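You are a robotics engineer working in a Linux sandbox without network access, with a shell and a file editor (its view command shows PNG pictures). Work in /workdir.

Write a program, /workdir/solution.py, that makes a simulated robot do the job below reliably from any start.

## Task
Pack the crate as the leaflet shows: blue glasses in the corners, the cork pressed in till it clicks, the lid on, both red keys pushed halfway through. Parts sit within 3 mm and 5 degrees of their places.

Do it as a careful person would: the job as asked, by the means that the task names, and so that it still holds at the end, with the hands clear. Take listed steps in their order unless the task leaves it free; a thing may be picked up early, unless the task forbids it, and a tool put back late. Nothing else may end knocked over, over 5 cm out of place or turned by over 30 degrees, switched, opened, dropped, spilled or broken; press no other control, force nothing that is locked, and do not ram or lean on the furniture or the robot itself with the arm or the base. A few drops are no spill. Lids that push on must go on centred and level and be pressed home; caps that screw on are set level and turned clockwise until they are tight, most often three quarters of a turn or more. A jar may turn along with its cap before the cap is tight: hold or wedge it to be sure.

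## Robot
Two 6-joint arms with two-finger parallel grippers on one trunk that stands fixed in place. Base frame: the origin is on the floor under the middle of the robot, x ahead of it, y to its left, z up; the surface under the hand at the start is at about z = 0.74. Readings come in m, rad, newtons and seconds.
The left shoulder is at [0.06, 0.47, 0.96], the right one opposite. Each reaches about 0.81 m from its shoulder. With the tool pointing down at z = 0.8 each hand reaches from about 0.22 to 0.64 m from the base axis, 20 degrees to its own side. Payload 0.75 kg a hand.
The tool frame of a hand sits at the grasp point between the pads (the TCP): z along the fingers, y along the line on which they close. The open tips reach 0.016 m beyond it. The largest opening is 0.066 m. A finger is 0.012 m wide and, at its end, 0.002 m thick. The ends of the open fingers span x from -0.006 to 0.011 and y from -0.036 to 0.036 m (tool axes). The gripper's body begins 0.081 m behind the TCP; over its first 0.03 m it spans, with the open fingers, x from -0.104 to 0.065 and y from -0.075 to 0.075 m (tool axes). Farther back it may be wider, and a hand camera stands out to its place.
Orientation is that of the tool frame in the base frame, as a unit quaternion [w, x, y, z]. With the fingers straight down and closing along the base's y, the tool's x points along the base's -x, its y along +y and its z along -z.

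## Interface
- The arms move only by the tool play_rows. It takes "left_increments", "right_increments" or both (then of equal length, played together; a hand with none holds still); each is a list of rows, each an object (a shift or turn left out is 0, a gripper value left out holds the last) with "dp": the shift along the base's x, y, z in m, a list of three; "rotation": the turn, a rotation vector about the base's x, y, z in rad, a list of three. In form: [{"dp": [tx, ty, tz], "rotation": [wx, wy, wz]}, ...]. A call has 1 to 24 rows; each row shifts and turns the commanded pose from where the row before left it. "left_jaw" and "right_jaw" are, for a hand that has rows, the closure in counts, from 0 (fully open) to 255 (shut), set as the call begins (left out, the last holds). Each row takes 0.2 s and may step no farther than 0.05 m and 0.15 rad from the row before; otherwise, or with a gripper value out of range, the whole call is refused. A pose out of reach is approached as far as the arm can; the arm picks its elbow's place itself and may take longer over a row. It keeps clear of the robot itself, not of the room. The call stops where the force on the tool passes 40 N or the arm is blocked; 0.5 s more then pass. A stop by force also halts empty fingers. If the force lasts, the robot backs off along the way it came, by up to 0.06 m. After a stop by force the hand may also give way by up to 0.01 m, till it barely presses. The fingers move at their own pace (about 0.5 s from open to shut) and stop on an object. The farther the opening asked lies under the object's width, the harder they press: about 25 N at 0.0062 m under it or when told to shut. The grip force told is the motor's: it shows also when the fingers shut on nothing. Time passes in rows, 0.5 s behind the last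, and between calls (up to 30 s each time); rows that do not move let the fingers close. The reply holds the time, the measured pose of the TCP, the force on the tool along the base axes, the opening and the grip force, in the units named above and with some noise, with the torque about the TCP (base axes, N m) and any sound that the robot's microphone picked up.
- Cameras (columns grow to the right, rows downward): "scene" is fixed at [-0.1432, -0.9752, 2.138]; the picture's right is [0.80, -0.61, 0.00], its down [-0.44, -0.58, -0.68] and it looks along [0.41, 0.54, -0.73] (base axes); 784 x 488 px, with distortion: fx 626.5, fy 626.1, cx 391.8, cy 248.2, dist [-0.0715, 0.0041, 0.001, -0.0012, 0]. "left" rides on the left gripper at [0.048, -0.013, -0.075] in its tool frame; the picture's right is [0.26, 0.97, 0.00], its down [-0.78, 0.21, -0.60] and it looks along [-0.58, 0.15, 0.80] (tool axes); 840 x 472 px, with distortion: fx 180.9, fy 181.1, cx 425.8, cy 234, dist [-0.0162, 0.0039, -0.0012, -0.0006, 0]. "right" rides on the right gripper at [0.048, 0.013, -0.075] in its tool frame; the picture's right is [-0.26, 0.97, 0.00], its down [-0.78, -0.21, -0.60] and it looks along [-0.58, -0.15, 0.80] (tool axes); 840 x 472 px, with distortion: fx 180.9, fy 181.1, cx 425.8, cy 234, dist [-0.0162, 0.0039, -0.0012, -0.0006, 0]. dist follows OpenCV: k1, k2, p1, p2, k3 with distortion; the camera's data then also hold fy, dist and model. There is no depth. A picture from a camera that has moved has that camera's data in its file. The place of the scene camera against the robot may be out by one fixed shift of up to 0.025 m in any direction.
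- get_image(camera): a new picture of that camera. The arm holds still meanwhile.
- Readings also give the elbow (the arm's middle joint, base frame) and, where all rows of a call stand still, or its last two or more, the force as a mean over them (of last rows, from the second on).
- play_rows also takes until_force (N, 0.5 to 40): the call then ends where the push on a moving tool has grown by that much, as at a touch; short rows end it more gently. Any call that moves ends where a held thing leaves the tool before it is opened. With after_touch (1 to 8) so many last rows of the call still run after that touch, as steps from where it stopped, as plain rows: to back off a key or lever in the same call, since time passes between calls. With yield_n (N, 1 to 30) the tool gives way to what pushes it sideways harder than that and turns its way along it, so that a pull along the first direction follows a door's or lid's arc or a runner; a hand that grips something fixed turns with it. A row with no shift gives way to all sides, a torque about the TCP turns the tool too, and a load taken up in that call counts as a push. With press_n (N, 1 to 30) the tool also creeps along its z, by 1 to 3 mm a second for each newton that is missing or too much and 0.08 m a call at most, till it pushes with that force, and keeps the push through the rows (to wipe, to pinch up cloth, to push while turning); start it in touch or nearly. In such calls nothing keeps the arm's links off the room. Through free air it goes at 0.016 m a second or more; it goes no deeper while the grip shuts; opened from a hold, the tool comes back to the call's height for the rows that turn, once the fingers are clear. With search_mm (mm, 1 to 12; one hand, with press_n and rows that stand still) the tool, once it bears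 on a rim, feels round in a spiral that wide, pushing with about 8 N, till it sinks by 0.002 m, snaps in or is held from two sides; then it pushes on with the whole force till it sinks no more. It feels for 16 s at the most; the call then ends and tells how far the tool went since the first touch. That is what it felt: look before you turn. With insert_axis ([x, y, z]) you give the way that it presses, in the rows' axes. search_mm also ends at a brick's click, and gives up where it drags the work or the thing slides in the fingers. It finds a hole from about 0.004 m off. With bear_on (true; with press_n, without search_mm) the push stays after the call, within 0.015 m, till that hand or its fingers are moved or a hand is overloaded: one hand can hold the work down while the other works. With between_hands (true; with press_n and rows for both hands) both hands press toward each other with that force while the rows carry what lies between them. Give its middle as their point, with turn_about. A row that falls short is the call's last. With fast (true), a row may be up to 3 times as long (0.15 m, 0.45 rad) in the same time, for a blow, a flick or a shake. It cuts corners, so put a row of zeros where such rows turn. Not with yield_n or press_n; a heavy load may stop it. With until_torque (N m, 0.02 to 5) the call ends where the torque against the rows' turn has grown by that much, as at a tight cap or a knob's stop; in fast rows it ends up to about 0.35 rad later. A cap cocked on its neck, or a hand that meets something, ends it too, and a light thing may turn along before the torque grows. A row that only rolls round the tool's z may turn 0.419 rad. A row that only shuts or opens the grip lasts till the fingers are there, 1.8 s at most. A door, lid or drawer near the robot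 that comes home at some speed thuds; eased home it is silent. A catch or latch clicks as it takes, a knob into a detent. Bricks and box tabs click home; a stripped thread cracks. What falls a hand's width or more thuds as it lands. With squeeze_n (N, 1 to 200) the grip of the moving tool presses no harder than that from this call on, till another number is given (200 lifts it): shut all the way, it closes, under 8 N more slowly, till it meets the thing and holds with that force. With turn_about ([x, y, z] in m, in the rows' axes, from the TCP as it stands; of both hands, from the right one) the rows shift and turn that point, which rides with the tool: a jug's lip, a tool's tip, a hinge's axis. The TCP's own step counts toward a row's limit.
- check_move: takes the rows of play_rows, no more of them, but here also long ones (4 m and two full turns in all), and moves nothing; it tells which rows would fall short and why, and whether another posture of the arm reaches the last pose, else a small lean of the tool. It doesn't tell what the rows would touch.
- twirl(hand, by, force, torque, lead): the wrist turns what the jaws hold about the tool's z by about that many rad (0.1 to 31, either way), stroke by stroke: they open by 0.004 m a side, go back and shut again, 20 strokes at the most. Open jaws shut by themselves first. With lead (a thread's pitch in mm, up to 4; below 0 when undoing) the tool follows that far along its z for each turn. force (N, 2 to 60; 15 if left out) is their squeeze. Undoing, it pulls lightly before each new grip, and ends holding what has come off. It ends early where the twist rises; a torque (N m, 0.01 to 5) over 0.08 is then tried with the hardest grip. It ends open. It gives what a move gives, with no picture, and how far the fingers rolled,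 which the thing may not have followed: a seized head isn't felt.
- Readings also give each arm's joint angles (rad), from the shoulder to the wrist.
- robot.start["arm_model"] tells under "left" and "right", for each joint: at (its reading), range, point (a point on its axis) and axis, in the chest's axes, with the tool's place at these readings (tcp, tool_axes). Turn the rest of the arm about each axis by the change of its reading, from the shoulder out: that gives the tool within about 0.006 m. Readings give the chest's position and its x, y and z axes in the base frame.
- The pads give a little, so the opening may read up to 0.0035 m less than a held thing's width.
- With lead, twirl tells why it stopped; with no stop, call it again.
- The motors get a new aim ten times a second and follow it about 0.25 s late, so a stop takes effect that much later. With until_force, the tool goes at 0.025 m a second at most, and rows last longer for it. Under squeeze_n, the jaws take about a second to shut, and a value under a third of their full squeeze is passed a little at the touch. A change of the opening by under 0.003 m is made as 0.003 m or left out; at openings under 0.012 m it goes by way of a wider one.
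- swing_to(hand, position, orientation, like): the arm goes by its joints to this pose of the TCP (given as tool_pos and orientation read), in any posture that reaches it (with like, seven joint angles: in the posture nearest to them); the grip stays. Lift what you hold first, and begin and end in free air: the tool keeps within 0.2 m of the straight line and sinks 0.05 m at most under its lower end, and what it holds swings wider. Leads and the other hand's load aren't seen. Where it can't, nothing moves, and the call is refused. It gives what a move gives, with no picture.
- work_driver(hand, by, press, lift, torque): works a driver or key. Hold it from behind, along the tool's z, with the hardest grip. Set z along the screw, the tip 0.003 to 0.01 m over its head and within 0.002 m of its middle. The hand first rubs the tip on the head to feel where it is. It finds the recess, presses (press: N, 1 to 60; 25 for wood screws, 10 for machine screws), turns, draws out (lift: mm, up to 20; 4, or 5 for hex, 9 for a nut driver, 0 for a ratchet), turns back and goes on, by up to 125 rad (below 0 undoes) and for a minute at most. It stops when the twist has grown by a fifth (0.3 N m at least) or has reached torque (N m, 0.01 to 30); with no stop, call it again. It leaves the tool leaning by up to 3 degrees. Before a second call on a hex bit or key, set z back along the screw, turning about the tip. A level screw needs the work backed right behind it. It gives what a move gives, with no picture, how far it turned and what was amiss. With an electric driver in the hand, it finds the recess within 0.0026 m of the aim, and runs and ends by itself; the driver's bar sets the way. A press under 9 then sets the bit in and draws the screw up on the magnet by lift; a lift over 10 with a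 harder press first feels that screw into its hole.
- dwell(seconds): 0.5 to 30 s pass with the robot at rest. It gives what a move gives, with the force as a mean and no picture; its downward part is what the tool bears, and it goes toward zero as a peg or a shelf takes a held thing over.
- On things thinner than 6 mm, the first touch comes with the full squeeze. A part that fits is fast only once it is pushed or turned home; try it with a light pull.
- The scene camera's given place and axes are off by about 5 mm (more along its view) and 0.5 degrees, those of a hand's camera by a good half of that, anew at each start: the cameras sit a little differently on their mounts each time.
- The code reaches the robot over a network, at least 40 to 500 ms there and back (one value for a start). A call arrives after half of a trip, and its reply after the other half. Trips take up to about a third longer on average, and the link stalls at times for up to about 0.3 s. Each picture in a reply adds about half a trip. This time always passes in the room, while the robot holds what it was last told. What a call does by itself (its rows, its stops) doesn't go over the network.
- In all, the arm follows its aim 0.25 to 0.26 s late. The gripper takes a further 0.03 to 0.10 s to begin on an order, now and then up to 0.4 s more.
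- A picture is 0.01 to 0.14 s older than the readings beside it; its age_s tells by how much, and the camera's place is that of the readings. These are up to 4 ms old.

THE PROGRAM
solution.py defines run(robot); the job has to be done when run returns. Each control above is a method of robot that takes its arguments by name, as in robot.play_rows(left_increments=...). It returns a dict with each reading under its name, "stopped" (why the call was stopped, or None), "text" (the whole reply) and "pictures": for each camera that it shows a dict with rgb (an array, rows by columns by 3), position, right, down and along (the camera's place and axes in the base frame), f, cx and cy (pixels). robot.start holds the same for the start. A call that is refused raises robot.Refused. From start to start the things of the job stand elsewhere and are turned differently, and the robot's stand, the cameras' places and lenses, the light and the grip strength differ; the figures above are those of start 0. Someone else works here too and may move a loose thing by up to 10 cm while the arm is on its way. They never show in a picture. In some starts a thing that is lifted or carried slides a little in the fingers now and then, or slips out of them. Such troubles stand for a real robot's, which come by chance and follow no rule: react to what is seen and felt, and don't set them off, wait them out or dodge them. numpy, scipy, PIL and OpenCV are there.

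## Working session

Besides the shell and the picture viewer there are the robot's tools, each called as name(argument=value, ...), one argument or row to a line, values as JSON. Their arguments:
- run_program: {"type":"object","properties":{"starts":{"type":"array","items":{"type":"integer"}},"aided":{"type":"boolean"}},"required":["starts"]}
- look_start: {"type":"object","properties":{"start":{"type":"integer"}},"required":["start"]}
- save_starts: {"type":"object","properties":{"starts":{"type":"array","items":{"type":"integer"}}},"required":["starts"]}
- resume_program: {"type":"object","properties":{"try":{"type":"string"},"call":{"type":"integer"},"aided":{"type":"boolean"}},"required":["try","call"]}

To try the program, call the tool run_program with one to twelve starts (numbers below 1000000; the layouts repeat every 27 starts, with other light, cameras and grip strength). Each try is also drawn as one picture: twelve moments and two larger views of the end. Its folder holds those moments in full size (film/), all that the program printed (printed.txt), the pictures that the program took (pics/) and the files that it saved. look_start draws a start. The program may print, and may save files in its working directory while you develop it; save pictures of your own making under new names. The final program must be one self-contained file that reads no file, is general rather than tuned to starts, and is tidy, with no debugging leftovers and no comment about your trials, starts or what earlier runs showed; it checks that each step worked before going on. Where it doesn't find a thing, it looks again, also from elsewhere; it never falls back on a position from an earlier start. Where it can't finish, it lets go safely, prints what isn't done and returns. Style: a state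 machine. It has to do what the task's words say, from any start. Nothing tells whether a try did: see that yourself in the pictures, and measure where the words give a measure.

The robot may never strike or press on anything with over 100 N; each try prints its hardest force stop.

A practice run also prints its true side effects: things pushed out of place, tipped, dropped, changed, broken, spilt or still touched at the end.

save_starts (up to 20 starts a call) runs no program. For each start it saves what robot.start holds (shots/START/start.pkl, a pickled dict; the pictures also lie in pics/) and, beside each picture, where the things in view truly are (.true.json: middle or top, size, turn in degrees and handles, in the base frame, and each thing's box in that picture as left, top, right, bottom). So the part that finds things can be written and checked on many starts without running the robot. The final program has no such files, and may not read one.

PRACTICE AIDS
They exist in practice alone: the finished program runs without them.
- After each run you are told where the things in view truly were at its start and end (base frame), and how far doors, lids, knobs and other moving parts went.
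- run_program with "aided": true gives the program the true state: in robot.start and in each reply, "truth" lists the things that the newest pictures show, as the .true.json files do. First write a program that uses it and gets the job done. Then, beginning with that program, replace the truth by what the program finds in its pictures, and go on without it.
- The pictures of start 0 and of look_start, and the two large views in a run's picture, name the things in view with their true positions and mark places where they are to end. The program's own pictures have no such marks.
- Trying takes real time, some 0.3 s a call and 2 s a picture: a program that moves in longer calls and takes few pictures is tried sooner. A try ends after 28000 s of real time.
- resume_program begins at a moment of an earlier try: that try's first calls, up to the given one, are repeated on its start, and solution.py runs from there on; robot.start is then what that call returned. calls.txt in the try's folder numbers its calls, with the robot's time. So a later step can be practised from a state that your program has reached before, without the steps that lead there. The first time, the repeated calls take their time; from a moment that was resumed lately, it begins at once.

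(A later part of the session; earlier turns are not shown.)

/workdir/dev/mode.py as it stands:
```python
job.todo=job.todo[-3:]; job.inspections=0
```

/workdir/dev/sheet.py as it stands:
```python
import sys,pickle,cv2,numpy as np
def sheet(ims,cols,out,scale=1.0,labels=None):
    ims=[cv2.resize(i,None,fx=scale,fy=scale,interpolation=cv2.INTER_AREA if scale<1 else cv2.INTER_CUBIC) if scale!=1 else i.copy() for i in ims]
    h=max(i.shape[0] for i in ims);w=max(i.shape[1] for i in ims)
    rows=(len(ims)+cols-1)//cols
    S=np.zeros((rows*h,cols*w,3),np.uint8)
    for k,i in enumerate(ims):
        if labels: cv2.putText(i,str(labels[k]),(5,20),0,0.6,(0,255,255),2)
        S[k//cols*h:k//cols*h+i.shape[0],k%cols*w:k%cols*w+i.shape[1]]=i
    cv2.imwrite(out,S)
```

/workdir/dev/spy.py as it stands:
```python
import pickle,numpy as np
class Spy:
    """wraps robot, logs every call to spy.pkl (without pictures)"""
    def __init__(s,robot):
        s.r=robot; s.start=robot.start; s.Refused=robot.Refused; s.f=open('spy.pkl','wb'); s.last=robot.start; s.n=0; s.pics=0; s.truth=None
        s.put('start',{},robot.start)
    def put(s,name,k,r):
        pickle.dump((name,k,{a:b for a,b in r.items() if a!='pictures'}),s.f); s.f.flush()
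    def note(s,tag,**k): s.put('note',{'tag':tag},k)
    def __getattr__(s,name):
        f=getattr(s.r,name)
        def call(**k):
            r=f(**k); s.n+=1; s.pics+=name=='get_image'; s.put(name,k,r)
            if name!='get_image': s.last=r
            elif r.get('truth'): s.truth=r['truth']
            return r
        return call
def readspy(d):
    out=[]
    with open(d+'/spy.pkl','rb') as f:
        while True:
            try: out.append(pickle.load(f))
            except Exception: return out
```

```bash
cd /workdir; cat src/e_arm.py src/f_calib.py; cat dev/x3.py dev/rp.py
```

```text
# ---------------------------------------------------------------- arms

UPPER_ARM, ELBOW_OFFSET, FOREARM, WRIST = 0.30594, 0.1974, 0.3, 0.1997
JOINT_LOW = np.array([-3.0, -1.7, 0.3, -2.6, 0.15, -2.9])
JOINT_HIGH = np.array([3.0, 1.205, 3.0, 2.6, 2.1, 2.9])
TURNABOUT = np.array([1, 1, 3, 2, 2, 2]) * MM
STIFFNESS = np.array([240, 240, 200, 140, 140, 100])
FULL_OPENING = 0.066
FLICK = np.array([0, 0, 0, 0, 0, 0.017])  # more than the dead band of the robot's own solver, which then solves anew


def about_z(angle):
    c, s = np.cos(angle), np.sin(angle)
    return np.array([[c, -s, 0], [s, c, 0], [0, 0, 1]])


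def about_y(angle):
    c, s = np.cos(angle), np.sin(angle)
    return np.array([[c, 0, s], [0, 1, 0], [-s, 0, c]])


def pointing(heading, lean=0.0, roll=0.0):
    """Tool axes: fingers down, leaning towards the heading, then rolled about themselves."""
    return about_z(heading) @ about_y(np.pi - lean) @ about_z(roll)


class Arm:
    """One arm. It takes and gives true poses; the motors' readings and soft joints stay inside."""

    def __init__(self, robot, hand):
        self.robot, self.hand = robot, hand
        self.side = 1 if hand == "left" else -1
        self.shoulder = np.array([0.06, 0.47 * self.side, 0.96])
        self.signs = np.array([-1, 1, 1, -1, 1, -1]) if hand == "left" else np.ones(6)
        self.errors = np.zeros(9)
        axes = np.array([[0.256 * self.side, 0.96666, 0], [-0.7759, 0.20527 * self.side, -0.5965], [-0.5765, 0.1531 * self.side, 0.8026]])
        self.mount = frame((0.048, -0.013 * self.side, -0.075), turn(turn_of(axes.T)))
        self.learnt = np.zeros((2, 6))
        self.slack = np.zeros(6)
        self.aim = self.view = None
        self.calls = 0  # since the robot's aim was last known exactly; it drifts a little with each
        self.heard = ""
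        self._read(robot.start)
        self.told_mount = inverse(self._forward(self.joints)) @ View(robot.start["pictures"][hand]).pose

    # -- kinematics

    def _forward(self, joints):
        waist = about_z(joints[0])
        forearm = waist @ about_y(joints[1] + joints[2])
        axes = forearm @ about_z(joints[3]) @ about_y(joints[4]) @ about_z(joints[5])
        upper = waist @ about_y(joints[1] + ELBOW_OFFSET)[:, 2]
        return frame(self.shoulder + UPPER_ARM * upper + FOREARM * forearm[:, 2] + WRIST * axes[:, 2], axes)

    def _jacobian(self, joints, point=(0, 0, 0)):
        here = self._forward(joints) @ frame(point)
        return np.array([difference(self._forward(joints + step) @ frame(point), here) for step in np.eye(6) * 1e-5]).T / 1e-5

    def pose_at(self, joints, errors=None):
        """The tool's true pose at these readings; `errors` are joint offsets and the stand's shift."""
        errors = self.errors if errors is None else errors
        return shifted(self._forward(joints + errors[:6]), errors[6:])

    @property
    def pose(self):
        return self.pose_at(self.joints)

    def stretch(self, pose):
        """Distance from the shoulder to the wrist."""
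        return size(pose[:3, 3] - WRIST * pose[:3, 2] - self.shoulder - self.errors[6:])

    def solve(self, pose, reach=0.603):
        """The readings at which the tool truly has this pose, or None."""
        wrist = pose[:3, 3] - WRIST * pose[:3, 2] - self.shoulder - self.errors[6:]
        span = size(wrist)
        if not 0.12 < span < reach:
            return None
        waist, slope = np.arctan2(wrist[1], wrist[0]), np.arccos(wrist[2] / span)
        upper = slope - np.arccos((UPPER_ARM**2 + span**2 - FOREARM**2) / (2 * UPPER_ARM * span)) - ELBOW_OFFSET
        fore = slope + np.arccos((FOREARM**2 + span**2 - UPPER_ARM**2) / (2 * FOREARM * span))
        rest = (about_z(waist) @ about_y(fore)).T @ pose[:3, :3]
        angles = np.arctan2(rest[1, 2], rest[0, 2]), np.arccos(np.clip(rest[2, 2], -1, 1)), np.arctan2(rest[2, 1], -rest[2, 0])
        joints = np.array([waist, upper, fore - upper, *angles]) - self.errors[:6]
        return joints if (joints > JOINT_LOW).all() and (joints < JOINT_HIGH).all() else None

    def strain(self, pose):
        """How awkward a pose is: 0 for an easy one, infinite for one out of reach."""
        joints, stretch = self.solve(pose, 0.6), self.stretch(pose)
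        if joints is None or stretch < 0.27 or joints[4] < 0.25:
            return np.inf
        excess = [(stretch - 0.56) / 0.025, (0.38 - stretch) / 0.05, (0.9 - joints[4]) / 0.4, (abs(joints[5]) - 1.6) / 1.0]
        return (np.clip(excess, 0, None) ** 2).sum()

    def heading(self, point):
        return np.arctan2(point[1] - self.shoulder[1], point[0] - self.shoulder[0])

    # -- soft joints

    def _read(self, reply):
        joints = np.delete(reply[self.hand + "_joint angles"], 2) * self.signs
        miss = reply[self.hand + "_tool_pos"] - self._forward(joints)[:3, 3]
        self.joints = joints + np.linalg.pinv(self._jacobian(joints)[:3], 0.05) @ miss
        self.opening = reply[self.hand + "_grip_width"]
        self.force = np.array(reply[self.hand + "_force"])
        self.heard += str(reply.get("heard") or "")
        self.reply = reply

    def _lag(self, joints, slack):
        """How far the aim must lead each joint; `slack` is -1 or 1 for a joint that moves that way."""
        forearm = FOREARM * np.sin(joints[1] + joints[2])
        wrist = UPPER_ARM * np.sin(joints[1] + ELBOW_OFFSET) + forearm
        back = np.array([-2.7, -3.6 - 85 * wrist, -6.6 - 25 * forearm, -2.5, -5, -3]) * MM + self.learnt[0]
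        ahead = np.array([2.9, 8 - 25 * wrist, 1, 2.3, 1, 3.2]) * MM + self.learnt[1]
        return (back + ahead) / 2 + slack * (ahead - back) / 2

    def _send(self, aims, **options):
        """Plays the aims as rows, split where one would be too long."""
        rows = []
        for aim in aims:
            step = difference(self._forward(aim), self._forward(self.aim))
            count = int(max(size(step[:3]) / 0.049, size(step[3:]) / 0.147)) + 1
            rows += [{"dp": (step[:3] / count).tolist(), "rotation": (step[3:] / count).tolist()}] * count
            self.aim = aim
        for first in range(0, len(rows), 24):
            self._read(self.robot.play_rows(**{self.hand + "_increments": rows[first:first + 24]}, **options))
            self.calls += 1
            if self.reply["stopped"]:
                self.slack = np.zeros(6)
                self.aim = self.joints + self._lag(self.joints, self.slack)
                raise Trouble(f"the {self.hand} arm was stopped: {self.reply['stopped']}")

    def follow(self, path, free=True):
        """Goes along a list of readings, leading each joint by its lag."""
        before, aims, travel = self.joints, [], np.zeros(6)
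        extra = self.aim - before - self._lag(before, self.slack)
        for joints in path:
            step = joints - before
            travel = np.where(step * travel < 0, 0, travel) + step
            slack = (self.slack + step / TURNABOUT).clip(-1, 1)
            if not aims and abs(slack - self.slack)[1] > 0.7:
                aims += [before + self._lag(before, 0.85 * slack) + extra] * 2
            extra = extra * np.exp(-abs(step) / 0.04)
            self.slack, before = slack, joints
            aims.append(joints + self._lag(joints, slack) + extra)
        self._send(aims + aims[-1:])
        self.short = size(difference(self.pose_at(path[-1]), self.pose)[:3])
        if self.short > 0.025:
            self.swing(self.joints)
            raise Trouble(f"the {self.hand} arm fell short")
        if free and abs(travel[1]) > 0.05:
            self.learnt[int(travel[1] > 0), 1] += 0.4 * np.clip(path[-1][1] - self.joints[1], -0.02, 0.02)

    def line(self, pose, pace=0.015, free=True):
        """Moves the tool straight to a pose, by `pace` a row."""
        here = self.pose
        step = difference(pose, here)
        count = int(max(size(step[:3]) / pace, size(step[3:]) / (5 * pace))) + 1
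        path = [self.solve(stepped(here, step * (k + 1) / count), 0.6055) for k in range(count)]
        if any(joints is None for joints in path):
            raise Trouble(f"the {self.hand} arm cannot go straight there")
        self.follow(path, free)

    def sweep(self, start, goal):
        """Readings on the way between two sets of them, eased at both ends."""
        step = difference(self.pose_at(goal), self.pose_at(start))
        count = int(max(size(step[:3]) / 0.028, size(step[3:]) / 0.1, size(goal - start) / 0.13)) + 2
        share = np.arange(1, count + 1) / count
        return list(start + np.outer(share - np.sin(2 * np.pi * share) / 14, goal - start))

    def creep(self, pose, point, across=0.9 * MM, lever=0.03):
        """Comes down onto a pose in small steps, unless held up, while the wrist takes out the sideways miss at a point of the tool."""
        scale, owed = np.array([1, 1, 0.1]), 0
        for _ in range(12):
            here = self.pose @ frame(point)
            miss = difference(pose @ frame(point), here)
            if miss[2] > -1.2 * MM and size(miss[:2]) + lever * abs(miss[5]) < across or owed > 8 * MM:
                break
            slopes = self._jacobian(self.joints + self.errors[:6], point)
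            onward = np.r_[miss[:2] * (size(miss[:2]) > 3 * MM), np.clip(miss[2] + 0.8 * MM, -2.5 * MM, 0), 0, 0, 0]
            step = np.linalg.solve(slopes.T @ slopes + 0.02**2 * np.eye(6), slopes.T @ onward)
            wrist, wanted = slopes[[0, 1, 5], 3:] * scale[:, None], (miss - onward)[[0, 1, 5]] * scale
            step[3:] += 0.6 * np.linalg.solve(wrist.T @ wrist + 0.03**2 * np.eye(3), wrist.T @ wanted).clip(-0.02, 0.02)
            aim = self.aim + step
            self._send([aim - FLICK, aim, aim])
            owed = max(owed + apply(self.pose, point)[2] - here[2, 3] - onward[2], 0)
            across += 0.05 * MM

    def press(self, force, point):
        """Bears straight down at a point of the tool for a moment."""
        rest = self.aim
        give = -force * self._jacobian(self.joints + self.errors[:6], point)[2] / STIFFNESS
        self._send([rest + give * share for share in (*np.arange(1, 9) / 8, 1, 1, 1, 0.6, 0.3, 0, 0)])

    def swing(self, joints):
        """Lets the robot swing the arm through free air, which also makes its aim known."""
        aim = joints + self._lag(joints, 0)
        pose, like = self._forward(aim), np.insert(aim * self.signs, 2, 0)
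        quaternion = np.roll(Rotation.from_matrix(pose[:3, :3]).as_quat(), 1)
        self._read(self.robot.swing_to(hand=self.hand, position=pose[:3, 3].tolist(), orientation=quaternion.tolist(), like=like.tolist()))
        self.aim, self.slack, self.calls = aim, np.zeros(6), 0

    def jaws(self, opening):
        counts = int(np.clip(round(255 * (1 - opening / FULL_OPENING)), 0, 255))
        self._send([self.aim] * 4, **{self.hand + "_jaw": counts})

    def grips(self, width):
        return -4 * MM < self.opening - width < 3.5 * MM

    # -- camera

    def look(self):
        view = View(self.robot.get_image(camera=self.hand)["pictures"][self.hand])
        crept = difference(view.pose @ inverse(self.told_mount), self._forward(self.joints))
        self.joints = self.joints + np.linalg.pinv(self._jacobian(self.joints), 0.01) @ crept
        self.view = self.place_view(view, self.joints, self.opening)
        return view

    def place_view(self, view, joints, opening):
        """Gives a view its camera's pose, as far as the arm's errors are known by now."""
        view.arm, view.joints, view.opening = self, joints, opening
        view.pose = self.pose_at(joints) @ self.mount
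        view.screens = [(fingers(round(opening / MM)), inverse(self.mount))]
        return view
# ---------------------------------------------------------------- calibration

Sighting = namedtuple("Sighting", "arm joints seen root landmark")


def refit(sights, spread, starts, reaches=(6, 3, 2.5)):
    """The best edge fit of a hunt's sights from several starting points."""
    def scene(x):
        return [(view, shape, outer @ nudge(x) @ inner, others) for view, shape, outer, inner, others in sights]
    fits = [Fit(scene, spread, start).refine(reaches[:-1]) for start in starts]
    return max(fits, key=lambda fit: fit.support).refine(reaches[-1:])


def measure_mount(arm, views):
    """Finds where the camera truly sits on the gripper, from the fingers in its pictures."""
    shape = marked_fingers(arm.opening)
    for view in views:
        view.screens = []
    sights = [(view, shape, inverse(arm.mount), np.eye(4), ()) for view in views]
    spread = np.r_[[3 * MM] * 3, [0.25 * DEG] * 3]
    fit = refit(sights, spread, hunt(sights, spread)[[0, 4, 12]])
    if fit.support > 0.45:
        lopsided = np.array([0.25 * MM, -0.35 * MM * arm.side, 0, -0.05 * DEG * arm.side, -0.2 * DEG, 0])
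        arm.mount = nudge(lopsided) @ inverse(nudge(fit.x)) @ arm.mount
    return fit


class Calibration:
    """Finds both arms' joint offsets from their pictures of things that stand level and still."""

    SPREAD = np.r_[np.array([1, 1, 1, 4, 4, 4]) * DEG, [10 * MM] * 3]

    def __init__(self, arms):
        self.arms, self.sightings, self.landmarks = arms, [], []

    def locate(self, view, shape, pose, spread, tint=None, others=()):
        """A sighting's numbers: the shape's pose in the camera's axes, and the root of its weight."""
        pivot = inverse(view.arm.mount)
        sights = [(view, shape, pivot, inverse(view.pose @ pivot) @ pose, others)]
        fit = refit(sights, 2 * spread + np.r_[[4 * MM] * 3, [2 * DEG] * 3], hunt(sights, spread, tint)[[0, 8]])
        floor = np.diag(np.r_[[0.4 * MM] * 3, [0.1 * DEG] * 3] ** 2)
        root = np.linalg.cholesky(np.linalg.inv(fit.covariance + floor)).T
        return nudge(fit.x) @ sights[0][3], root, fit

    def add(self, view, seen, root):
        """Enters a sighting of the newest landmark."""
        self.sightings.append(Sighting(view.arm, view.joints, seen, root, len(self.landmarks) - 1))
        self.solve()

    def solve(self):
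        arms = list(self.arms)

        def places(x):
            return [stepped(pose, [*step[:2], 0, 0, 0, step[2]]) for pose, step in zip(self.landmarks, x[18:].reshape(-1, 3))]

        def misses(x):
            poses = places(x)
            errors = {arm: x[9 * k:9 * k + 9] for k, arm in enumerate(arms)}
            gaps = [s.root @ difference(inverse(s.arm.pose_at(s.joints, errors[s.arm])) @ poses[s.landmark] @ inverse(s.seen), np.eye(4))
                    for s in self.sightings]
            return np.r_[np.ravel(gaps), x[:18] / np.tile(self.SPREAD, 2), x[18:]]

        start = np.r_[arms[0].errors, arms[1].errors, np.zeros(3 * len(self.landmarks))]
        result = least_squares(misses, start, x_scale=0.01, loss="soft_l1", f_scale=2.0, max_nfev=15)
        self.landmarks = places(result.x)
        for k, arm in enumerate(arms):
            arm.errors = result.x[9 * k:9 * k + 9]
import sys,time,pickle,traceback,os,re; sys.path.insert(0,'/workdir/dev')
from spy import Spy
np.set_printoptions(precision=1,suppress=True,linewidth=200,formatter={'float':lambda x:'%.1f'%x})
def _save(job,state,path):
    names={id(v):k for k,v in globals().items() if isinstance(v,(Shape,type))}; names.update({id(v):'Kinds.'+k for k,v in vars(Kinds).items() if isinstance(v,Kind)})
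    class P(pickle.Pickler):
        def persistent_id(s,o):
            if o is job.robot: return 'robot'
            if isinstance(o,np.ndarray) and o.size>200000: return 'none'
            if getattr(o,'__name__','')=='note' and callable(o): return 'none'
            if isinstance(o,(Shape,type,Kind)) and id(o) in names: return names[id(o)]
    with open(path,'wb') as f: P(f).dump((job,state))
def _load(path,robot):
    class U(pickle.Unpickler):
        def persistent_load(s,k): return robot if k=='robot' else None if k=='none' else eval(k)
    return U(open(path,'rb')).load()
def run(robot):
    robot=Spy(robot); log=open('log.txt','w'); state=None
    def note(*w): print('%4d %3d %4.0f'%(robot.n,robot.pics,robot.last['time']),*w,file=log,flush=True)
    if robot.start.get('time',robot.start['pictures'] and 1)>0.5:
        start=re.search(r'start(\d+)',os.getcwd()).group(1)
        path=[l.strip() for l in open('/workdir/dev/resume.txt') if f'start{start}/' in l][-1]
        job,state=_load(path,robot); robot.n=int(os.path.basename(path).split('_')[0]); robot.last={'time':0}
    else:
        job=Job(robot)
        exec(open('/workdir/dev/mode.py').read())
    globals()['note']=note; os.makedirs('ck',exist_ok=True)
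    def wrap_state(name):
        f=getattr(Job,name)
        def g(self):
            _save(self,name,'ck/%d_%s.pkl'%(robot.n,name)); r=f(self)
            if name in('check','put_down') and robot.truth:
                thing=self.plan.thing; T=robot.truth; c=[t for t in T if 'plywood crate' in t['name']]
                t=min((t for t in T if t['name']!='plywood crate'),key=lambda t:size(t['centre']-thing.middle))
                if c and name=='check':
                    C=nearest_alike(Kinds.crate,flat(*c[0]['centre'][:2],yaw=(c[0]['yaw']+90)*DEG),self.crate.pose)
                    note('  TRUE',t['name'],apply(inverse(C),t['centre'])/MM,'yaw',wrap(t['yaw']-c[0]['yaw'],180),'tilt',t['tilt'],'crate',difference(self.crate.pose,C)[[0,1,5]]/(MM,MM,DEG))
                else: note('  TRUE',t['name'],np.array(t['centre'])/MM,t['yaw'],t['tilt'])
            return r
        g.__name__=name; setattr(Job,name,g)
    for name in('choose','carry','enter','check','put_down','recover','search','inspect','finish'): wrap_state(name)
    follow=Arm.follow
    def f2(self,path,free=True):
        follow(self,path,free)
        if self.short>.009: note('  short',self.hand,round(self.short/MM),free,self.pose[:3,3]/MM)
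    Arm.follow=f2
    try: job.run(state and getattr(job,state))
    except Exception: note(traceback.format_exc())
    note('END cpu',time.process_time())
"""replay: job,robot=resume('013_start5',283,'check')"""
from lib import *
from pics import picpath
_src=open('/workdir/dev/x3.py').read(); exec(_src[_src.index('def _save'):_src.index('def run(')],globals())
class Replay:
    class Refused(Exception): pass
    def __init__(s,d,n):
        s.d=d; s.L=readspy(d); s.first=int(open(d+'/log.txt').read(4)) if 0 else 0; s.n=n; s.truth=None
        s.off=len(open(d+'/calls.txt').read().strip().split('\n'))-(len(s.L)-1)
        s.start={**s.L[0][2],'pictures':{h:s.pic(f'{d}/pics/000_{h}') for h in HANDS if os.path.exists(f'{d}/pics/000_{h}.png')}}
    def pic(s,p):
        d=json.load(open(p+'.json')); d['rgb']=cv2.imread(p+'.png')[:,:,::-1].copy(); return d
    def __getattr__(s,name):
        if name.startswith('_'): raise AttributeError(name)
        def call(**k):
            s.n+=1; i=s.n-s.off
            if i>=len(s.L): raise StopIteration('end of record')
            nm,kk,r=s.L[i]
            if nm!=name: raise StopIteration(f'diverged at {s.n}: {name} vs {nm}')
            if name=='get_image':
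                s.pics=sum(x[0]=='get_image' for x in s.L[:i+1]); r={**r,'pictures':{k['camera']:s.pic(picpath(s.d,s.pics)[:-4])}}; s.truth=r.get('truth')
            return r
        return call
def resume(run,n,state):
    d='/workdir/runs/'+run; robot=Replay(d,n); job,st=_load(f'{d}/ck/{n}_{state}.pkl',robot); globals()['note']=lambda *w:print(robot.n,*w); return job,robot
def cks(run,state): return sorted(int(os.path.basename(p).split('_')[0]) for p in glob.glob(f'/workdir/runs/{run}/ck/*_{state}.pkl'))
```

```bash
cd /workdir; grep -v "sight\|found\|compare\|watcher" runs/015_start17/log.txt | cut -c1-200 | head -70; ls runs/015_start17/ck; cat dev/p1.py dev/t7.py
```

```text
  10   4   16 crate left [80.7 71.9 62.8 62.8 52.5 51.2 56.9 39.2]
  27  12   52 crate right [77.9 77.6 62.9 59.3 44.0 36.6 25.5 25.3]
  39  17   84 refind rack [79.0 79.0 58.4 47.4 47.3] [532.4 312.0 739.8]
  39  17   84 leaflet 0.79 [676.7 190.5 743.9]
  39  17   84 take crate left 0.0 [455.8 64.0 797.8] lean 0 stretch 0.506 to [310.0 0.0 740.0]
  42  18  103   track crate 0.8 tint 0.98 428 [0.1 0.2 0.2] [0.1 0.0 0.0]
  44  19  105   track crate 0.79 tint 0.97 818 [0.1 0.3 -0.0] [0.2 -0.0 0.1]
  48  19  111   shut [-0.7 -0.1 0.8 0.1 0.0 0.5] opening 8.6
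  54  20  124   track crate 0.81 tint 0.98 421 [-0.4 0.6 -0.2] [0.1 -0.1 0.2]
  63  24  140 take lid right 3.7 [722.8 -249.2 754.8] lean 36 stretch 0.589 to [312.0 0.1 821.0]
  66  25  147   track lid 0.78 tint 1.0 153 [1.2 1.7 3.4] [-0.0 0.3 -0.1]
  68  26  149   track lid 0.74 tint 1.0 404 [0.4 -0.1 -0.2] [-0.1 0.2 -0.1]
  73  26  156   shut [0.5 -1.1 1.0 -0.1 -0.1 0.3] opening 19.5
  74  26  158   short right 13 True [717.7 -246.9 790.4]
  84  30  174   brink [0.1 -0.5 0.3 -0.4 0.0 0.1] [-0.7 0.3 -1.6]
  91  32  180   probe [0.7 0.6 1.5 -0.3 0.2 0.1] [-0.2 -0.7 -0.7]
  92  32  183   seated [-0.1 1.0 0.2 -0.1 -0.3 -0.0] [-0.7 -1.0 10.2] 19.5
  96  34  186   check lid True [0.2 0.5 0.6 -0.0 0.0 -0.2]
  96  34  186   TRUE crate lid [-1.0 0.0 99.0] yaw 0.0 tilt 0 crate [-5.2 -0.1 0.5]
  96  34  186 take key left 3.6 [381.4 257.3 747.9] lean 10 stretch 0.432 to [313.6 -95.6 837.0]
 102  35  199   track key 0.81 0.69 tint 0.99 43 [1.3 -0.1 0.4] [2.2 0.4 -0.0]
 104  36  202   track key 0.79 0.61 tint 1.0 120 [-0.1 -0.3 -0.3] [-2.0 0.3 0.1]
 109  36  209   shut [-0.5 -0.4 0.6 -0.2 -0.2 0.4] opening 10.9
 122  40  231   brink [0.5 0.1 0.1 -0.4 -0.2 0.3] [0.2 0.2 4.5]
 125  42  233   probe [-0.2 -1.1 2.0 -0.8 -0.4 0.3] [-2.4 5.1 -0.4]
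 128  44  236   pushed [0.7 0.2 0.6 -0.2 -0.3 -0.2] [-3.3 5.8 1.9]
 128  44  236   seated [0.7 0.2 0.6 -0.2 -0.3 -0.2] [-3.3 5.8 1.9] 10.9
 132  46  240   check key True [0.8 -0.1 0.5 -0.7 -0.4 -0.3]
 132  46  240   TRUE red lid key [1.0 -94.0 98.0] yaw 0.0 tilt 0 crate [-5.8 4.4 0.4]
 132  46  240 take key left 20.8 [599.4 177.6 746.6] lean 10 stretch 0.584 to [330.0 260.0 746.0]
 137  47  273   track key 0.54 0.76 tint 1.0 48 [2.3 0.4 -0.2] [1.9 -0.1 0.2]
 139  48  276   track key 0.46 0.77 tint 0.99 124 [-0.5 0.1 -0.7] [-1.5 -0.4 0.3]
 144  48  283   shut [0.3 0.2 0.6 -0.3 0.3 0.1] opening 15.0
 154  48  302   down [0.9 -0.1 0.1 -0.3 -0.0 0.1] 15.0 [-0.8 1.3 1.3]
 157  49  305   track key 0.53 0.78 tint 1.0 82 [-1.8 -1.0 1.5] [0.7 2.9 -0.2]
 157  49  305   TRUE red lid key [335.0 257.0 746.0] -120.0 90
 157  49  305 take key left 15.1 [328.2 259.0 747.5] lean 8 stretch 0.376 to [330.0 260.0 746.0]
 161  50  332   track key 0.58 0.67 tint 1.0 43 [-0.1 -0.1 -0.4] [-0.7 -0.9 -0.2]
 163  51  334   track key 0.59 0.8 tint 1.0 116 [0.3 0.3 -0.7] [-0.2 -1.8 0.2]
 167  51  340   shut [0.4 0.2 0.8 0.2 0.2 0.2] opening 52.8
 175  51  353   down [-0.3 -0.2 -1.0 0.2 -0.0 -0.1] 52.8 [-1.1 0.9 10.7]
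 178  52  358   track key 0.61 0.83 tint 1.0 73 [0.1 -0.3 0.7] [-0.3 -0.3 0.0]
 178  52  358   TRUE red lid key [336.0 257.0 746.0] -120.0 90
 178  52  358 take key left 11.3 [330.1 259.7 746.7] lean 40 stretch 0.485 to [330.0 260.0 748.0]
 183  53  368   track key 0.63 0.76 tint 1.0 44 [-0.5 -1.1 -0.3] [0.9 2.5 -0.2]
 183  53  368 take key left 15.3 [329.6 258.6 746.4] lean 7 stretch 0.376 to [330.0 260.0 746.0]
 186  54  393   track key 0.6 0.75 tint 1.0 43 [0.4 0.5 0.2] [-0.4 -0.3 -0.1]
 188  55  396   track key 0.58 0.79 tint 1.0 116 [0.1 0.6 -0.3] [-0.5 -1.6 0.3]
 193  55  403   shut [-0.7 -0.2 0.3 0.3 -0.0 -0.0] opening 52.8
 201  55  416   down [-0.1 -0.2 -0.3 0.1 0.2 -0.0] 52.8 [0.9 -0.3 3.2]
 204  56  420   track key 0.59 0.81 tint 1.0 73 [-0.3 -0.2 0.5] [-0.2 -0.1 0.1]
 204  56  420   TRUE red lid key [336.0 257.0 746.0] -120.0 90
 204  56  420 take key left 11.4 [329.7 259.8 746.5] lean 40 stretch 0.485 to [330.0 260.0 748.0]
 208  57  429   track key 0.58 0.8 tint 1.0 43 [0.0 -1.3 0.1] [1.4 3.3 0.1]
 208  57  429 take key left 15.2 [329.7 258.5 746.6] lean 8 stretch 0.38 to [330.0 260.0 746.0]
 211  58  454   track key 0.6 0.7 tint 1.0 43 [-0.3 0.7 0.3] [-0.6 -0.9 0.0]
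 213  59  457   track key 0.6 0.79 tint 1.0 115 [0.3 0.4 -0.5] [-0.6 -2.3 0.0]
 218  59  464   shut [-0.2 0.3 0.6 0.1 0.1 -0.1] opening 52.8
 226  59  477   down [0.9 -0.6 -1.0 0.2 -0.4 -0.3] 52.8 [-0.8 1.3 0.4]
 229  60  480   track key 0.63 0.82 tint 1.0 73 [-1.2 0.2 0.4] [-0.4 -0.0 0.3]
 229  60  480   TRUE red lid key [335.0 258.0 746.0] -120.0 90
 229  60  480 take key left 11.6 [328.8 260.2 746.4] lean 40 stretch 0.484 to [330.0 260.0 748.0]
 233  61  489   track key 0.59 0.81 tint 1.0 41 [0.1 -1.3 -0.1] [0.4 1.2 0.4]
 233  61  489 take key left 15.4 [328.9 258.9 746.2] lean 6 stretch 0.37 to [330.0 260.0 746.0]
 236  62  514   track key 0.6 0.74 tint 1.0 43 [-0.2 0.8 0.0] [0.1 0.4 -0.4]
 238  63  517   track key 0.58 0.8 tint 1.0 116 [0.2 0.5 -0.0] [0.1 -1.5 0.2]
 242  63  523   shut [-0.9 0.0 0.2 -0.1 0.2 0.2] opening 52.8
 250  63  536   down [0.8 -0.6 -0.7 -0.2 0.0 -0.2] 52.8 [-1.0 0.8 1.0]
 253  64  539   track key 0.64 0.83 tint 1.0 73 [-0.9 0.1 0.7] [-0.1 -0.0 0.0]
 253  64  539   TRUE red lid key [335.0 258.0 746.0] -120.0 90
110_carry.pkl
116_enter.pkl
130_check.pkl
132_choose.pkl
145_put_down.pkl
157_choose.pkl
168_put_down.pkl
178_choose.pkl
183_choose.pkl
194_put_down.pkl
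204_choose.pkl
208_choose.pkl
219_put_down.pkl
229_choose.pkl
233_choose.pkl
243_put_down.pkl
253_choose.pkl
258_choose.pkl
268_put_down.pkl
278_choose.pkl
282_choose.pkl
292_put_down.pkl
304_choose.pkl
308_choose.pkl
308_recover.pkl
309_finish.pkl
39_choose.pkl
63_choose.pkl
74_carry.pkl
79_enter.pkl
94_check.pkl
96_choose.pkl
"""plans the whole job on the true layouts with ideal moves"""
from lib import *
import sys
note=lambda *w:0
def truth(s):
    T={}
    for f in glob.glob(f'/workdir/shots/{s}/pics/*.true.json'):
        for t in json.load(open(f))['things']: T[(t['name'],tuple(t['centre']))]=t
    return list(T.values())
def make(s):
    T=truth(s); g=lambda n:[t for t in T if t['name']==n]
    st=pickle.load(open(f'/workdir/shots/{s}/start.pkl','rb')); job=Job(FakeRobot(st)); W=job.world
    P=lambda t,z=TABLE:flat(*t['centre'][:2],z,(t['yaw']+90)*DEG)
    job.crate=W.add(Kinds.crate,P(g('plywood crate')[0])); W.add(Kinds.lid,P(g('crate lid')[0]))
    rack=W.add(Kinds.rack,P(min(g('card divider'),key=lambda t:t['centre'][0]))@frame((-RACK_SLOTS[0]*MM,0,0)))
    for kind,x in zip([Kinds.slots_up]*2+[Kinds.slots_down]*2,RACK_SLOTS): W.add(kind,frame((x*MM,0,BOARD*MM)),rack)
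    def add(kind,p): W.add(kind,p).put(p,W.under(p[:3,3]))
    f=g('green flask')[0]; add(Kinds.flask,P(f,f['centre'][2]-.029))
    for t in g('red lid key'): add(Kinds.key,P(t,t['centre'][2])@(frame(rotation=about_y(np.pi/2)) if 60<t['tilt']<120 else np.eye(4)))
    B=sorted(g('blue cordial glass'),key=lambda t:-t['centre'][1]); O=sorted(g('orange cordial glass'),key=lambda t:-t['centre'][1])
    for t in B: add(Kinds.blue,P(t,.744)); add(Kinds.orange,shifted(P(t,.744),np.subtract(O[0]['centre'],B[0]['centre'])))
    add(Kinds.cork,flat(.33,.45))
    W.add(Kinds.leaflet,flat(job.crate.pose[0,3]+.235,.14))
    for a in job.arms: a.joints=a.solve(job.pilot.home(a))
    job.inspections=0; job.scout.find_tray()
    return job
if __name__=='__main__':
  for s in map(int,sys.argv[1:]):
    job=make(s); out=[]; t0=time.time()
    try:
        for _ in range(26):
            if not job.todo: break
            job.choose(); p=job.plan; tool=p.thing.pose@p.grasp.pose
            if p.cost>3 and p.thing.kind.period and p.thing.kind is not Kinds.slots_down or p.thing.kind is Kinds.lid or not p.place or p.thing.kind is Kinds.key: out.append('%s%s%s:%.1f/%d'%('' if p.place else '*',p.thing.kind.name.split()[-1],p.arm.hand[0].upper(),p.cost,np.arccos(-tool[2,2])/DEG))
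            goal=p.goal
            if p.thing is job.crate and len(job.way)>1: out.append("via")
            if goal[2,2]<-.7: goal=goal@frame(rotation=about_y(np.pi))
            p.thing.put(goal,job.crate if p.place else None)
            if p.place: p.thing.place=job.todo.pop(0); job.moves=0
    except Trouble as e: out.append('TROUBLE '+str(e))
    print(s,'%.0fs'%(time.time()-t0),*out,flush=True)
from lib import *
for s in range(27):
    T={}
    for f in glob.glob(f'/workdir/shots/{s}/**/*.true.json',recursive=True):
        d=json.load(open(f)); d=d['things'] if isinstance(d,dict) else d
        for t in d: T[(t['name'],tuple(t['centre']))]=t
    g=lambda n:[t for t in T.values() if t['name']==n]
    f=lambda t:'(%.2f %5.2f %4d%s)'%(t['centre'][0],t['centre'][1],t['yaw'],' t%d'%t['tilt'] if t.get('tilt',0) not in (0,180) else '')
    d=sorted(g('card divider'),key=lambda t:t['centre'][0])
    print(s,'C',f(g('plywood crate')[0]),'K',*[f(t) for t in g('red lid key')],'F',*[f(t) for t in g('green flask')],'D4',f(d[-1]),'L',f(g('crate lid')[0]))
```

```bash
cd /workdir; cat src/c_view.py; cat dev/lib.py | head -40
```

```text
# ---------------------------------------------------------------- pictures


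Tint = namedtuple("Tint", "hue width saturation value")


class Picture:
    """Colours, and the fields that are worked out from them."""

    def __init__(self, colour):
        self.colour = colour
        self._fields = {}

    def sample(self, pixels, image=None):
        """Colours at an array of rows by columns of pixels."""
        pixels = pixels.astype(np.float32)
        image = self.colour if image is None else image
        return cv2.remap(image, pixels[..., 0], pixels[..., 1], cv2.INTER_LINEAR, borderMode=cv2.BORDER_REPLICATE)

    def stain(self, tint):
        """How much each pixel has a tint, from 0 to 1."""
        if tint not in self._fields:
            if "hsv" not in self._fields:
                self._fields["hsv"] = cv2.cvtColor(self.colour, cv2.COLOR_RGB2HSV)
            hue, saturation, value = np.moveaxis(self._fields["hsv"], 2, 0)
            match = np.minimum.reduce([(tint.width - abs(wrap(hue - tint.hue, 360))) / (0.4 * tint.width),
                                       (saturation - tint.saturation) / 0.12, (value - tint.value) / 0.04])
            self._fields[tint] = (match + 0.5).clip(0, 1).astype(np.float32)
        return self._fields[tint]

    def grain(self, blur):
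        """The direction of the picture's edges as a doubled angle, blurred."""
        if 0 not in self._fields:
            level = self.colour.mean(2, keepdims=True) + 0.12
            dx = cv2.Sobel(self.colour, -1, 1, 0, scale=1 / 8) / level
            dy = cv2.Sobel(self.colour, -1, 0, 1, scale=1 / 8) / level
            xx, yy, xy = (dx * dx).sum(2), (dy * dy).sum(2), (dx * dy).sum(2)
            self._fields[0] = np.dstack([xx - yy, 2 * xy]) / (xx + yy + 0.05**2)[..., None]
        if blur not in self._fields:
            self._fields[blur] = cv2.GaussianBlur(self._fields[0], (0, 0), blur) * max(1.0, 0.8 * blur)
        return self._fields[blur]


class View(Picture):
    """A picture with its lens. `pose` is the camera's place, as well as it is known."""

    def __init__(self, data):
        self.rgb = np.asarray(data["rgb"])
        self.focal = np.array([data["f"], data.get("fy", data["f"])], float)
        self.centre = np.array([data["cx"], data["cy"]], float)
        self.lens = np.array(data.get("dist", np.zeros(5)), float)
        u, _, v = np.linalg.svd(np.array([data["right"], data["down"], data["along"]], float).T)
        self.pose = frame(data["position"], u @ v)
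        self.limits = np.array(self.rgb.shape[1::-1]) - 1
        self.screens = []
        super().__init__(self._balanced())

    def _balanced(self):
        """The picture scaled so that the room's grey is neutral and 0.5 bright."""
        colour = self.rgb.astype(np.float32)
        few = colour[::6, ::6].reshape(-1, 3)
        grey = np.ones(3)
        for spread in (0.3, 0.2, 0.12):
            scaled = few / grey * grey.mean()
            top = scaled.max(1) + 1
            plain = scaled[top - scaled.min(1) < spread * top]
            if len(plain) > 50:
                light = plain.sum(1)
                low, high = np.percentile(light, (60, 90))
                grey = plain[(light >= low) & (light <= high)].mean(0) * grey / grey.mean()
        return cv2.GaussianBlur(colour * (0.5 / grey).astype(np.float32), (0, 0), 0.6)

    def project(self, points):
        """Pixels of points given in the camera's axes."""
        depth = np.maximum(points[..., 2], 1e-4)
        x, y = (points[..., 0] / depth).clip(-4, 4), (points[..., 1] / depth).clip(-4, 4)
        k1, k2, p1, p2, k3 = self.lens.tolist()
        r2 = x * x + y * y
        radial = 1 + r2 * (k1 + r2 * (k2 + r2 * k3))
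        u = x * radial + 2 * p1 * x * y + p2 * (r2 + 2 * x * x)
        v = y * radial + p1 * (r2 + 2 * y * y) + 2 * p2 * x * y
        return np.stack([u * float(self.focal[0]) + float(self.centre[0]), v * float(self.focal[1]) + float(self.centre[1])], -1)

    def pixels(self, points):
        """Pixels of points given in the room's axes."""
        return self.project(apply(inverse(self.pose), points))

    def rays(self, pixels):
        """Lines of sight in the camera's axes."""
        matrix = np.array([[self.focal[0], 0, self.centre[0]], [0, self.focal[1], self.centre[1]], [0, 0, 1]])
        pixels = np.asarray(pixels, float).reshape(-1, 1, 2)
        plain = cv2.undistortPointsIter(pixels, matrix, self.lens, None, None, (3, 30, 1e-8))[:, 0]
        return np.c_[plain, np.ones(len(plain))]

    def on_level(self, pixels, height):
        """Where lines of sight meet a level plane."""
        rays = self.rays(pixels) @ self.pose[:3, :3].T
        return self.pose[:3, 3] + rays * (height - self.pose[2, 3]) / np.minimum(rays[:, 2:], -1e-6)

    def shows(self, points, others=()):
        """Which points, in the camera's axes, lie in the picture and not behind the hands or other shapes."""
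        pixels = self.project(points)
        good = (points[:, 2] > 0.01) & (pixels >= 3).all(1) & (pixels <= self.limits - 3).all(1)
        for shapes, margin in ((self.screens, 1.2 * MM), (others, -0.25 * MM)):
            for shape, pose in shapes:
                back = inverse(pose)
                good[good] = ~shape.hides(back[:3, 3], apply(back, points[good]), margin)
        return good


class Trace:
    """Points along the visible edges of a shape in one view, and the picture's edges near them."""

    def __init__(self, view, shape, seen, others=(), spacing=5.0):
        """`seen` is the shape's pose in the camera's axes; `others` are shapes with such poses."""
        self.view, self.shape = view, shape
        eye = inverse(seen)[:3, 3]
        edges = shape.outline(eye)
        lengths = np.linalg.norm(edges[:, 1] - edges[:, 0], axis=1)
        ranges = np.linalg.norm(edges.mean(1) - eye, axis=1)
        counts = np.clip(np.round(lengths / ranges * view.focal[0] / spacing), lengths > 0, 40).astype(int)
        index = np.repeat(np.arange(len(edges)), counts)
        share = np.concatenate([(np.arange(n) + 0.5) / n for n in counts])
        points = edges[index, 0] + share[:, None] * (edges[index, 1] - edges[index, 0])
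        good = view.shows(apply(seen, points), others)
        if shape.opaque:
            good[good] = ~shape.hides(eye, points[good], -0.25 * MM)
        self.index, self.share, self.points = index[good], share[good], points[good]
        self.ahead = self.points + 0.5 * MM * unit(edges[self.index, 1] - edges[self.index, 0])
        self.count = len(self.points)

    def locate(self, seen):
        self.origin = self.view.project(apply(seen, self.points))
        self.tangent = unit(self.view.project(apply(seen, self.ahead)) - self.origin)
        self.normal = self.tangent[:, ::-1] * (1, -1)

    def scores(self, poses, blur):
        """How well the picture's edges run along the points, for many poses at once."""
        pixels = self.view.project(spread_out(poses, np.r_[self.points, self.ahead]))
        origin = pixels[:, :self.count]
        along = unit(pixels[:, self.count:] - origin)
        grain = self.view.sample(origin, self.view.grain(blur))
        match = grain[..., 0] * (along[..., 1] ** 2 - along[..., 0] ** 2) - grain[..., 1] * 2 * along[..., 0] * along[..., 1]
        return (match.clip(-0.2, 0.8) * ((origin > 0) & (origin < self.view.limits)).all(2)).mean(1)

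    def search(self, seen, reach):
        """Finds the steps of colour that lie across each point, within reach."""
        self.locate(seen)
        offsets = np.arange(-reach - 1.5, reach + 1.6, 0.5)
        line = self.origin[:, None] + offsets[:, None] * self.normal[:, None]
        profile = sum(self.view.sample(line + k * self.tangent[:, None]) for k in (-1.5, -0.5, 0.5, 1.5)) / 4
        slope = np.linalg.norm(profile[:, 2:] - profile[:, :-2], axis=2)
        before, here, after = slope[:, :-2], slope[:, 1:-1], slope[:, 2:]
        strength = here / (profile[:, 2:-2].mean(2) + 0.12)
        strength = np.where((here >= before) & (here > after), strength**2 / (strength**2 + 0.07**2), 0)
        spots = offsets[2:-2] + 0.25 * (before - after) / np.minimum(before - 2 * here + after, -1e-9)
        best = np.argsort(-strength, axis=1)[:, :6]
        self.spots = np.take_along_axis(spots, best, 1).clip(-reach - 1, reach + 1)
        self.strength = np.take_along_axis(strength, best, 1)
        self.strength[self.strength < 0.08] = 0
        self.weight = np.ones(self.count)
        for a, b in cKDTree(self.origin).query_pairs(3.5):
            gap = abs((self.origin[a] - self.origin[b]) @ self.normal[a])
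            if self.index[a] != self.index[b] and 0.4 < gap < 2.2 and abs(self.tangent[a] @ self.tangent[b]) > 0.9:
                self.weight[[a, b]] = 0.15

    def offsets(self, seen):
        return ((self.view.project(apply(seen, self.points)) - self.origin) * self.normal).sum(1)

    def pull(self, offsets, width):
        """For each point, how far the likely step lies from it, and how sure that is."""
        gaps = self.spots - offsets[:, None]
        odds = self.strength * np.exp(-0.5 * (gaps / width) ** 2)
        total = odds.sum(1)
        return (odds * gaps).sum(1) / (total + 1e-9), self.weight * total / (total + 0.15)


class Patch:
    """Points that should have a shape's tint in one view, and points round it that should not."""

    def __init__(self, view, shape, tint, seen, others=()):
        self.view, self.image = view, view.stain(tint)
        inner, outer = shape.cloud
        eye = inverse(seen)[:3, 3]
        outer = outer[~shape.hides(eye, eye + 3 * (outer - eye), 0.006 * size(eye))][:70]
        self.inner, self.outer = (points[view.shows(apply(seen, points), others)] for points in (inner, outer))
        self.share = len(self.inner) / len(inner)

    def means(self, poses):
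        """The mean tint inside and outside, for many poses at once."""
        return [self.view.sample(self.view.project(spread_out(poses, points)), self.image).mean(1)
                if len(points) > 3 else np.zeros(len(poses)) for points in (self.inner, self.outer)]


def spread_out(poses, points):
    """The points under each of many poses."""
    return (points @ poses[:, :3, :3].transpose(0, 2, 1) + poses[:, None, :3, 3]).astype(np.float32)


def hunt(sights, spread, tint=None, count=500):
    """Searches for the six numbers x at which shapes best match pictures; gives a few, best first.

    A sight is (view, shape, outer, inner, others): the shape's pose in the camera's axes is outer x inner.
    """
    random = np.random.default_rng(count)
    traces = [(Trace(view, shape, outer @ inner, others, 9.0), outer, inner) for view, shape, outer, inner, others in sights]
    traces = [entry for entry in traces if entry[0].count >= 3]
    patches = [(Patch(view, shape, tint, outer @ inner, others), outer, inner) for view, shape, outer, inner, others in sights if tint]
    steps = random.normal(size=(2 * count, 6)) * spread
    steps[0] = 0
    for blur, shrink, colour in ((4, 0.35, 0.6), (2.5, 0.17, 0.4), (1.6, 0.08, 0.3), (1.1, 0, 0.2)):
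        moves = np.tile(np.eye(4), (len(steps), 1, 1))
        moves[:, :3, :3], moves[:, :3, 3] = Rotation.from_rotvec(steps[:, 3:]).as_matrix(), steps[:, :3]
        score = -0.002 * ((steps / spread) ** 2).sum(1)
        for trace, outer, inner in traces:
            score += trace.scores(outer @ moves @ inner, blur) * trace.count / sum(t.count for t, _, _ in traces)
        for patch, outer, inner in patches:
            inside, outside = patch.means(outer @ moves @ inner)
            score += colour * (inside - 0.7 * outside) * patch.share / (sum(p.share for p, _, _ in patches) + 1e-6)
        best = steps[np.argsort(-score)[:count // 20]]
        steps = np.r_[best, best[random.integers(len(best), size=count)] + random.normal(size=(count, 6)) * spread * shrink]
    return best


class Fit:
    """Fits numbers, each with a prior spread about zero, so that shapes lie on a picture's edges.

    `scene(x)` lists (view, shape, pose in that camera's axes, other shapes that may hide it).
    """

    def __init__(self, scene, spread, start=None):
        self.scene, self.spread = scene, np.array(spread, float)
        self.x = np.zeros(len(self.spread)) if start is None else np.array(start, float)
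        self.support, self.count, self.supports = 0.0, 0, []
        self.covariance = np.diag(self.spread**2)

    def refine(self, reaches=(6, 3)):
        for reach in reaches:
            parts = self.scene(self.x)
            traces = [Trace(view, shape, seen, others) for view, shape, seen, others in parts]
            used = [k for k, trace in enumerate(traces) if trace.count >= 3]
            if not used:
                self.support, self.count, self.supports, self.traces = 0.0, 0, [0.0] * len(parts), traces
                return self
            for k in used:
                traces[k].search(parts[k][2], reach)

            def offsets(x):
                now = self.scene(x)
                return [traces[k].offsets(now[k][2]) for k in used]

            base = np.concatenate(offsets(self.x))
            slopes = np.array([(np.concatenate(offsets(self.x + step)) - base) * 100 for step in np.diag(self.spread) / 100]).T
            for width in np.geomspace(max(reach / 2, 0.8), max(reach / 8, 0.6), 7):
                pulls = [traces[k].pull(offset, width) for k, offset in zip(used, offsets(self.x))]
                gaps, weights = (np.concatenate(part) for part in zip(*pulls))
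                weighted = slopes.T * weights / (1.5 * width) ** 2
                normal = weighted @ slopes + np.eye(len(self.x))
                self.x = self.x + self.spread * np.linalg.solve(normal, weighted @ gaps - self.x / self.spread)
        self.covariance = np.linalg.inv(normal) * np.outer(self.spread, self.spread)
        self.supports = [0.0] * len(parts)
        for k, (_, weight) in zip(used, pulls):
            self.supports[k] = weight.sum() / traces[k].weight.sum()
        self.traces, self.count = traces, len(weights)
        self.support = weights.sum() / sum(traces[k].weight.sum() for k in used)
        return self
import glob
for _f in sorted(glob.glob('/workdir/src/*.py')): exec(compile(open(_f).read(),_f,'exec'),globals())
import pickle,json,os,time
from util import zoom,save,lastrun
from sheet import sheet
def loadview(path):
    path=path[:-4] if path.endswith('.png') else path
    d=json.load(open(path+'.json')); d['rgb']=cv2.imread(path+'.png')[:,:,::-1].copy(); return View(d)
def overlay(view,parts,s=3,crop=None,gamma=.7,pad=20,maxw=None):
    pts=[]
    for shape,seen,*o in parts:
        t=Trace(view,shape,seen,o[0] if o else (),spacing=3)
        if t.count: pts.append(view.project(apply(seen,t.points)))
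    P=np.concatenate(pts) if pts else np.array([[420.,230]])
    if crop is None:
        a=np.maximum(P.min(0)-pad,0).astype(int); b=np.minimum(P.max(0)+pad,view.limits+1).astype(int); crop=(*a,*b)
    if maxw: s=min(maxw/(crop[2]-crop[0]),maxw*.75/(crop[3]-crop[1]))
    im=zoom((view.colour.clip(0,1)*255),*crop,s,gamma,0)
    for k,p in enumerate(pts):
        for q in p: cv2.circle(im,tuple(np.round(((q-crop[:2]+.5)*s-.5)*16).astype(int)),14,[(255,0,255),(0,255,255),(0,255,0),(255,255,0),(255,255,255)][k%5],-1,cv2.LINE_AA,4)
    return im
def grid(name,ims,cols,labels=None): sheet([np.ascontiguousarray(i[:,:,::-1]) for i in ims],cols,f'/workdir/v/{name}.png',1.0,labels)
def fitdims(build,D,items,free=None,reaches=(4,3,2,2),mk=lambda a:Shape(*a),psp=None):
    """items: list of [view,seen]; refines seen and dims jointly"""
    D=dict(D); free=free or list(D); psp=np.r_[[.005]*3,[3*DEG]*3] if psp is None else psp
    for reach in reaches:
        S=mk(build(**D)); Sd=[mk(build(**{**D,k:D[k]+.05})) for k in free]
        H=np.eye(len(free))/3.**2; g=np.zeros(len(free)); sup=[]
        for it in items:
            v,seen=it[:2]; oth=it[2] if len(it)>2 else ()
            f=Fit(lambda x:[(v,S,seen@nudge(x),oth)],psp).refine((reach,)); seen=it[1]=seen@nudge(f.x); sup.append(f.support)
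            t=Trace(v,S,seen,oth,spacing=3)
            if t.count<5: continue
            t.search(seen,reach); gap,w=t.pull(np.zeros(t.count),max(.7,reach/2.5)); eye=inverse(seen)[:3,3]
            Jp=np.array([t.offsets(seen@nudge(e*1e-5))/1e-5 for e in np.eye(6)]).T
            Jd=[]
            for s in Sd:
                E=s.outline(eye); P=E[t.index,0]+t.share[:,None]*(E[t.index,1]-E[t.index,0])
                Jd.append(((v.project(apply(seen,P))-t.origin)*t.normal).sum(1)/.05)
            J=np.c_[Jp,np.array(Jd).T]; A=J.T@(J*w[:,None]); b=J.T@(w*gap); A[:6,:6]+=np.diag(1/psp**2)
```

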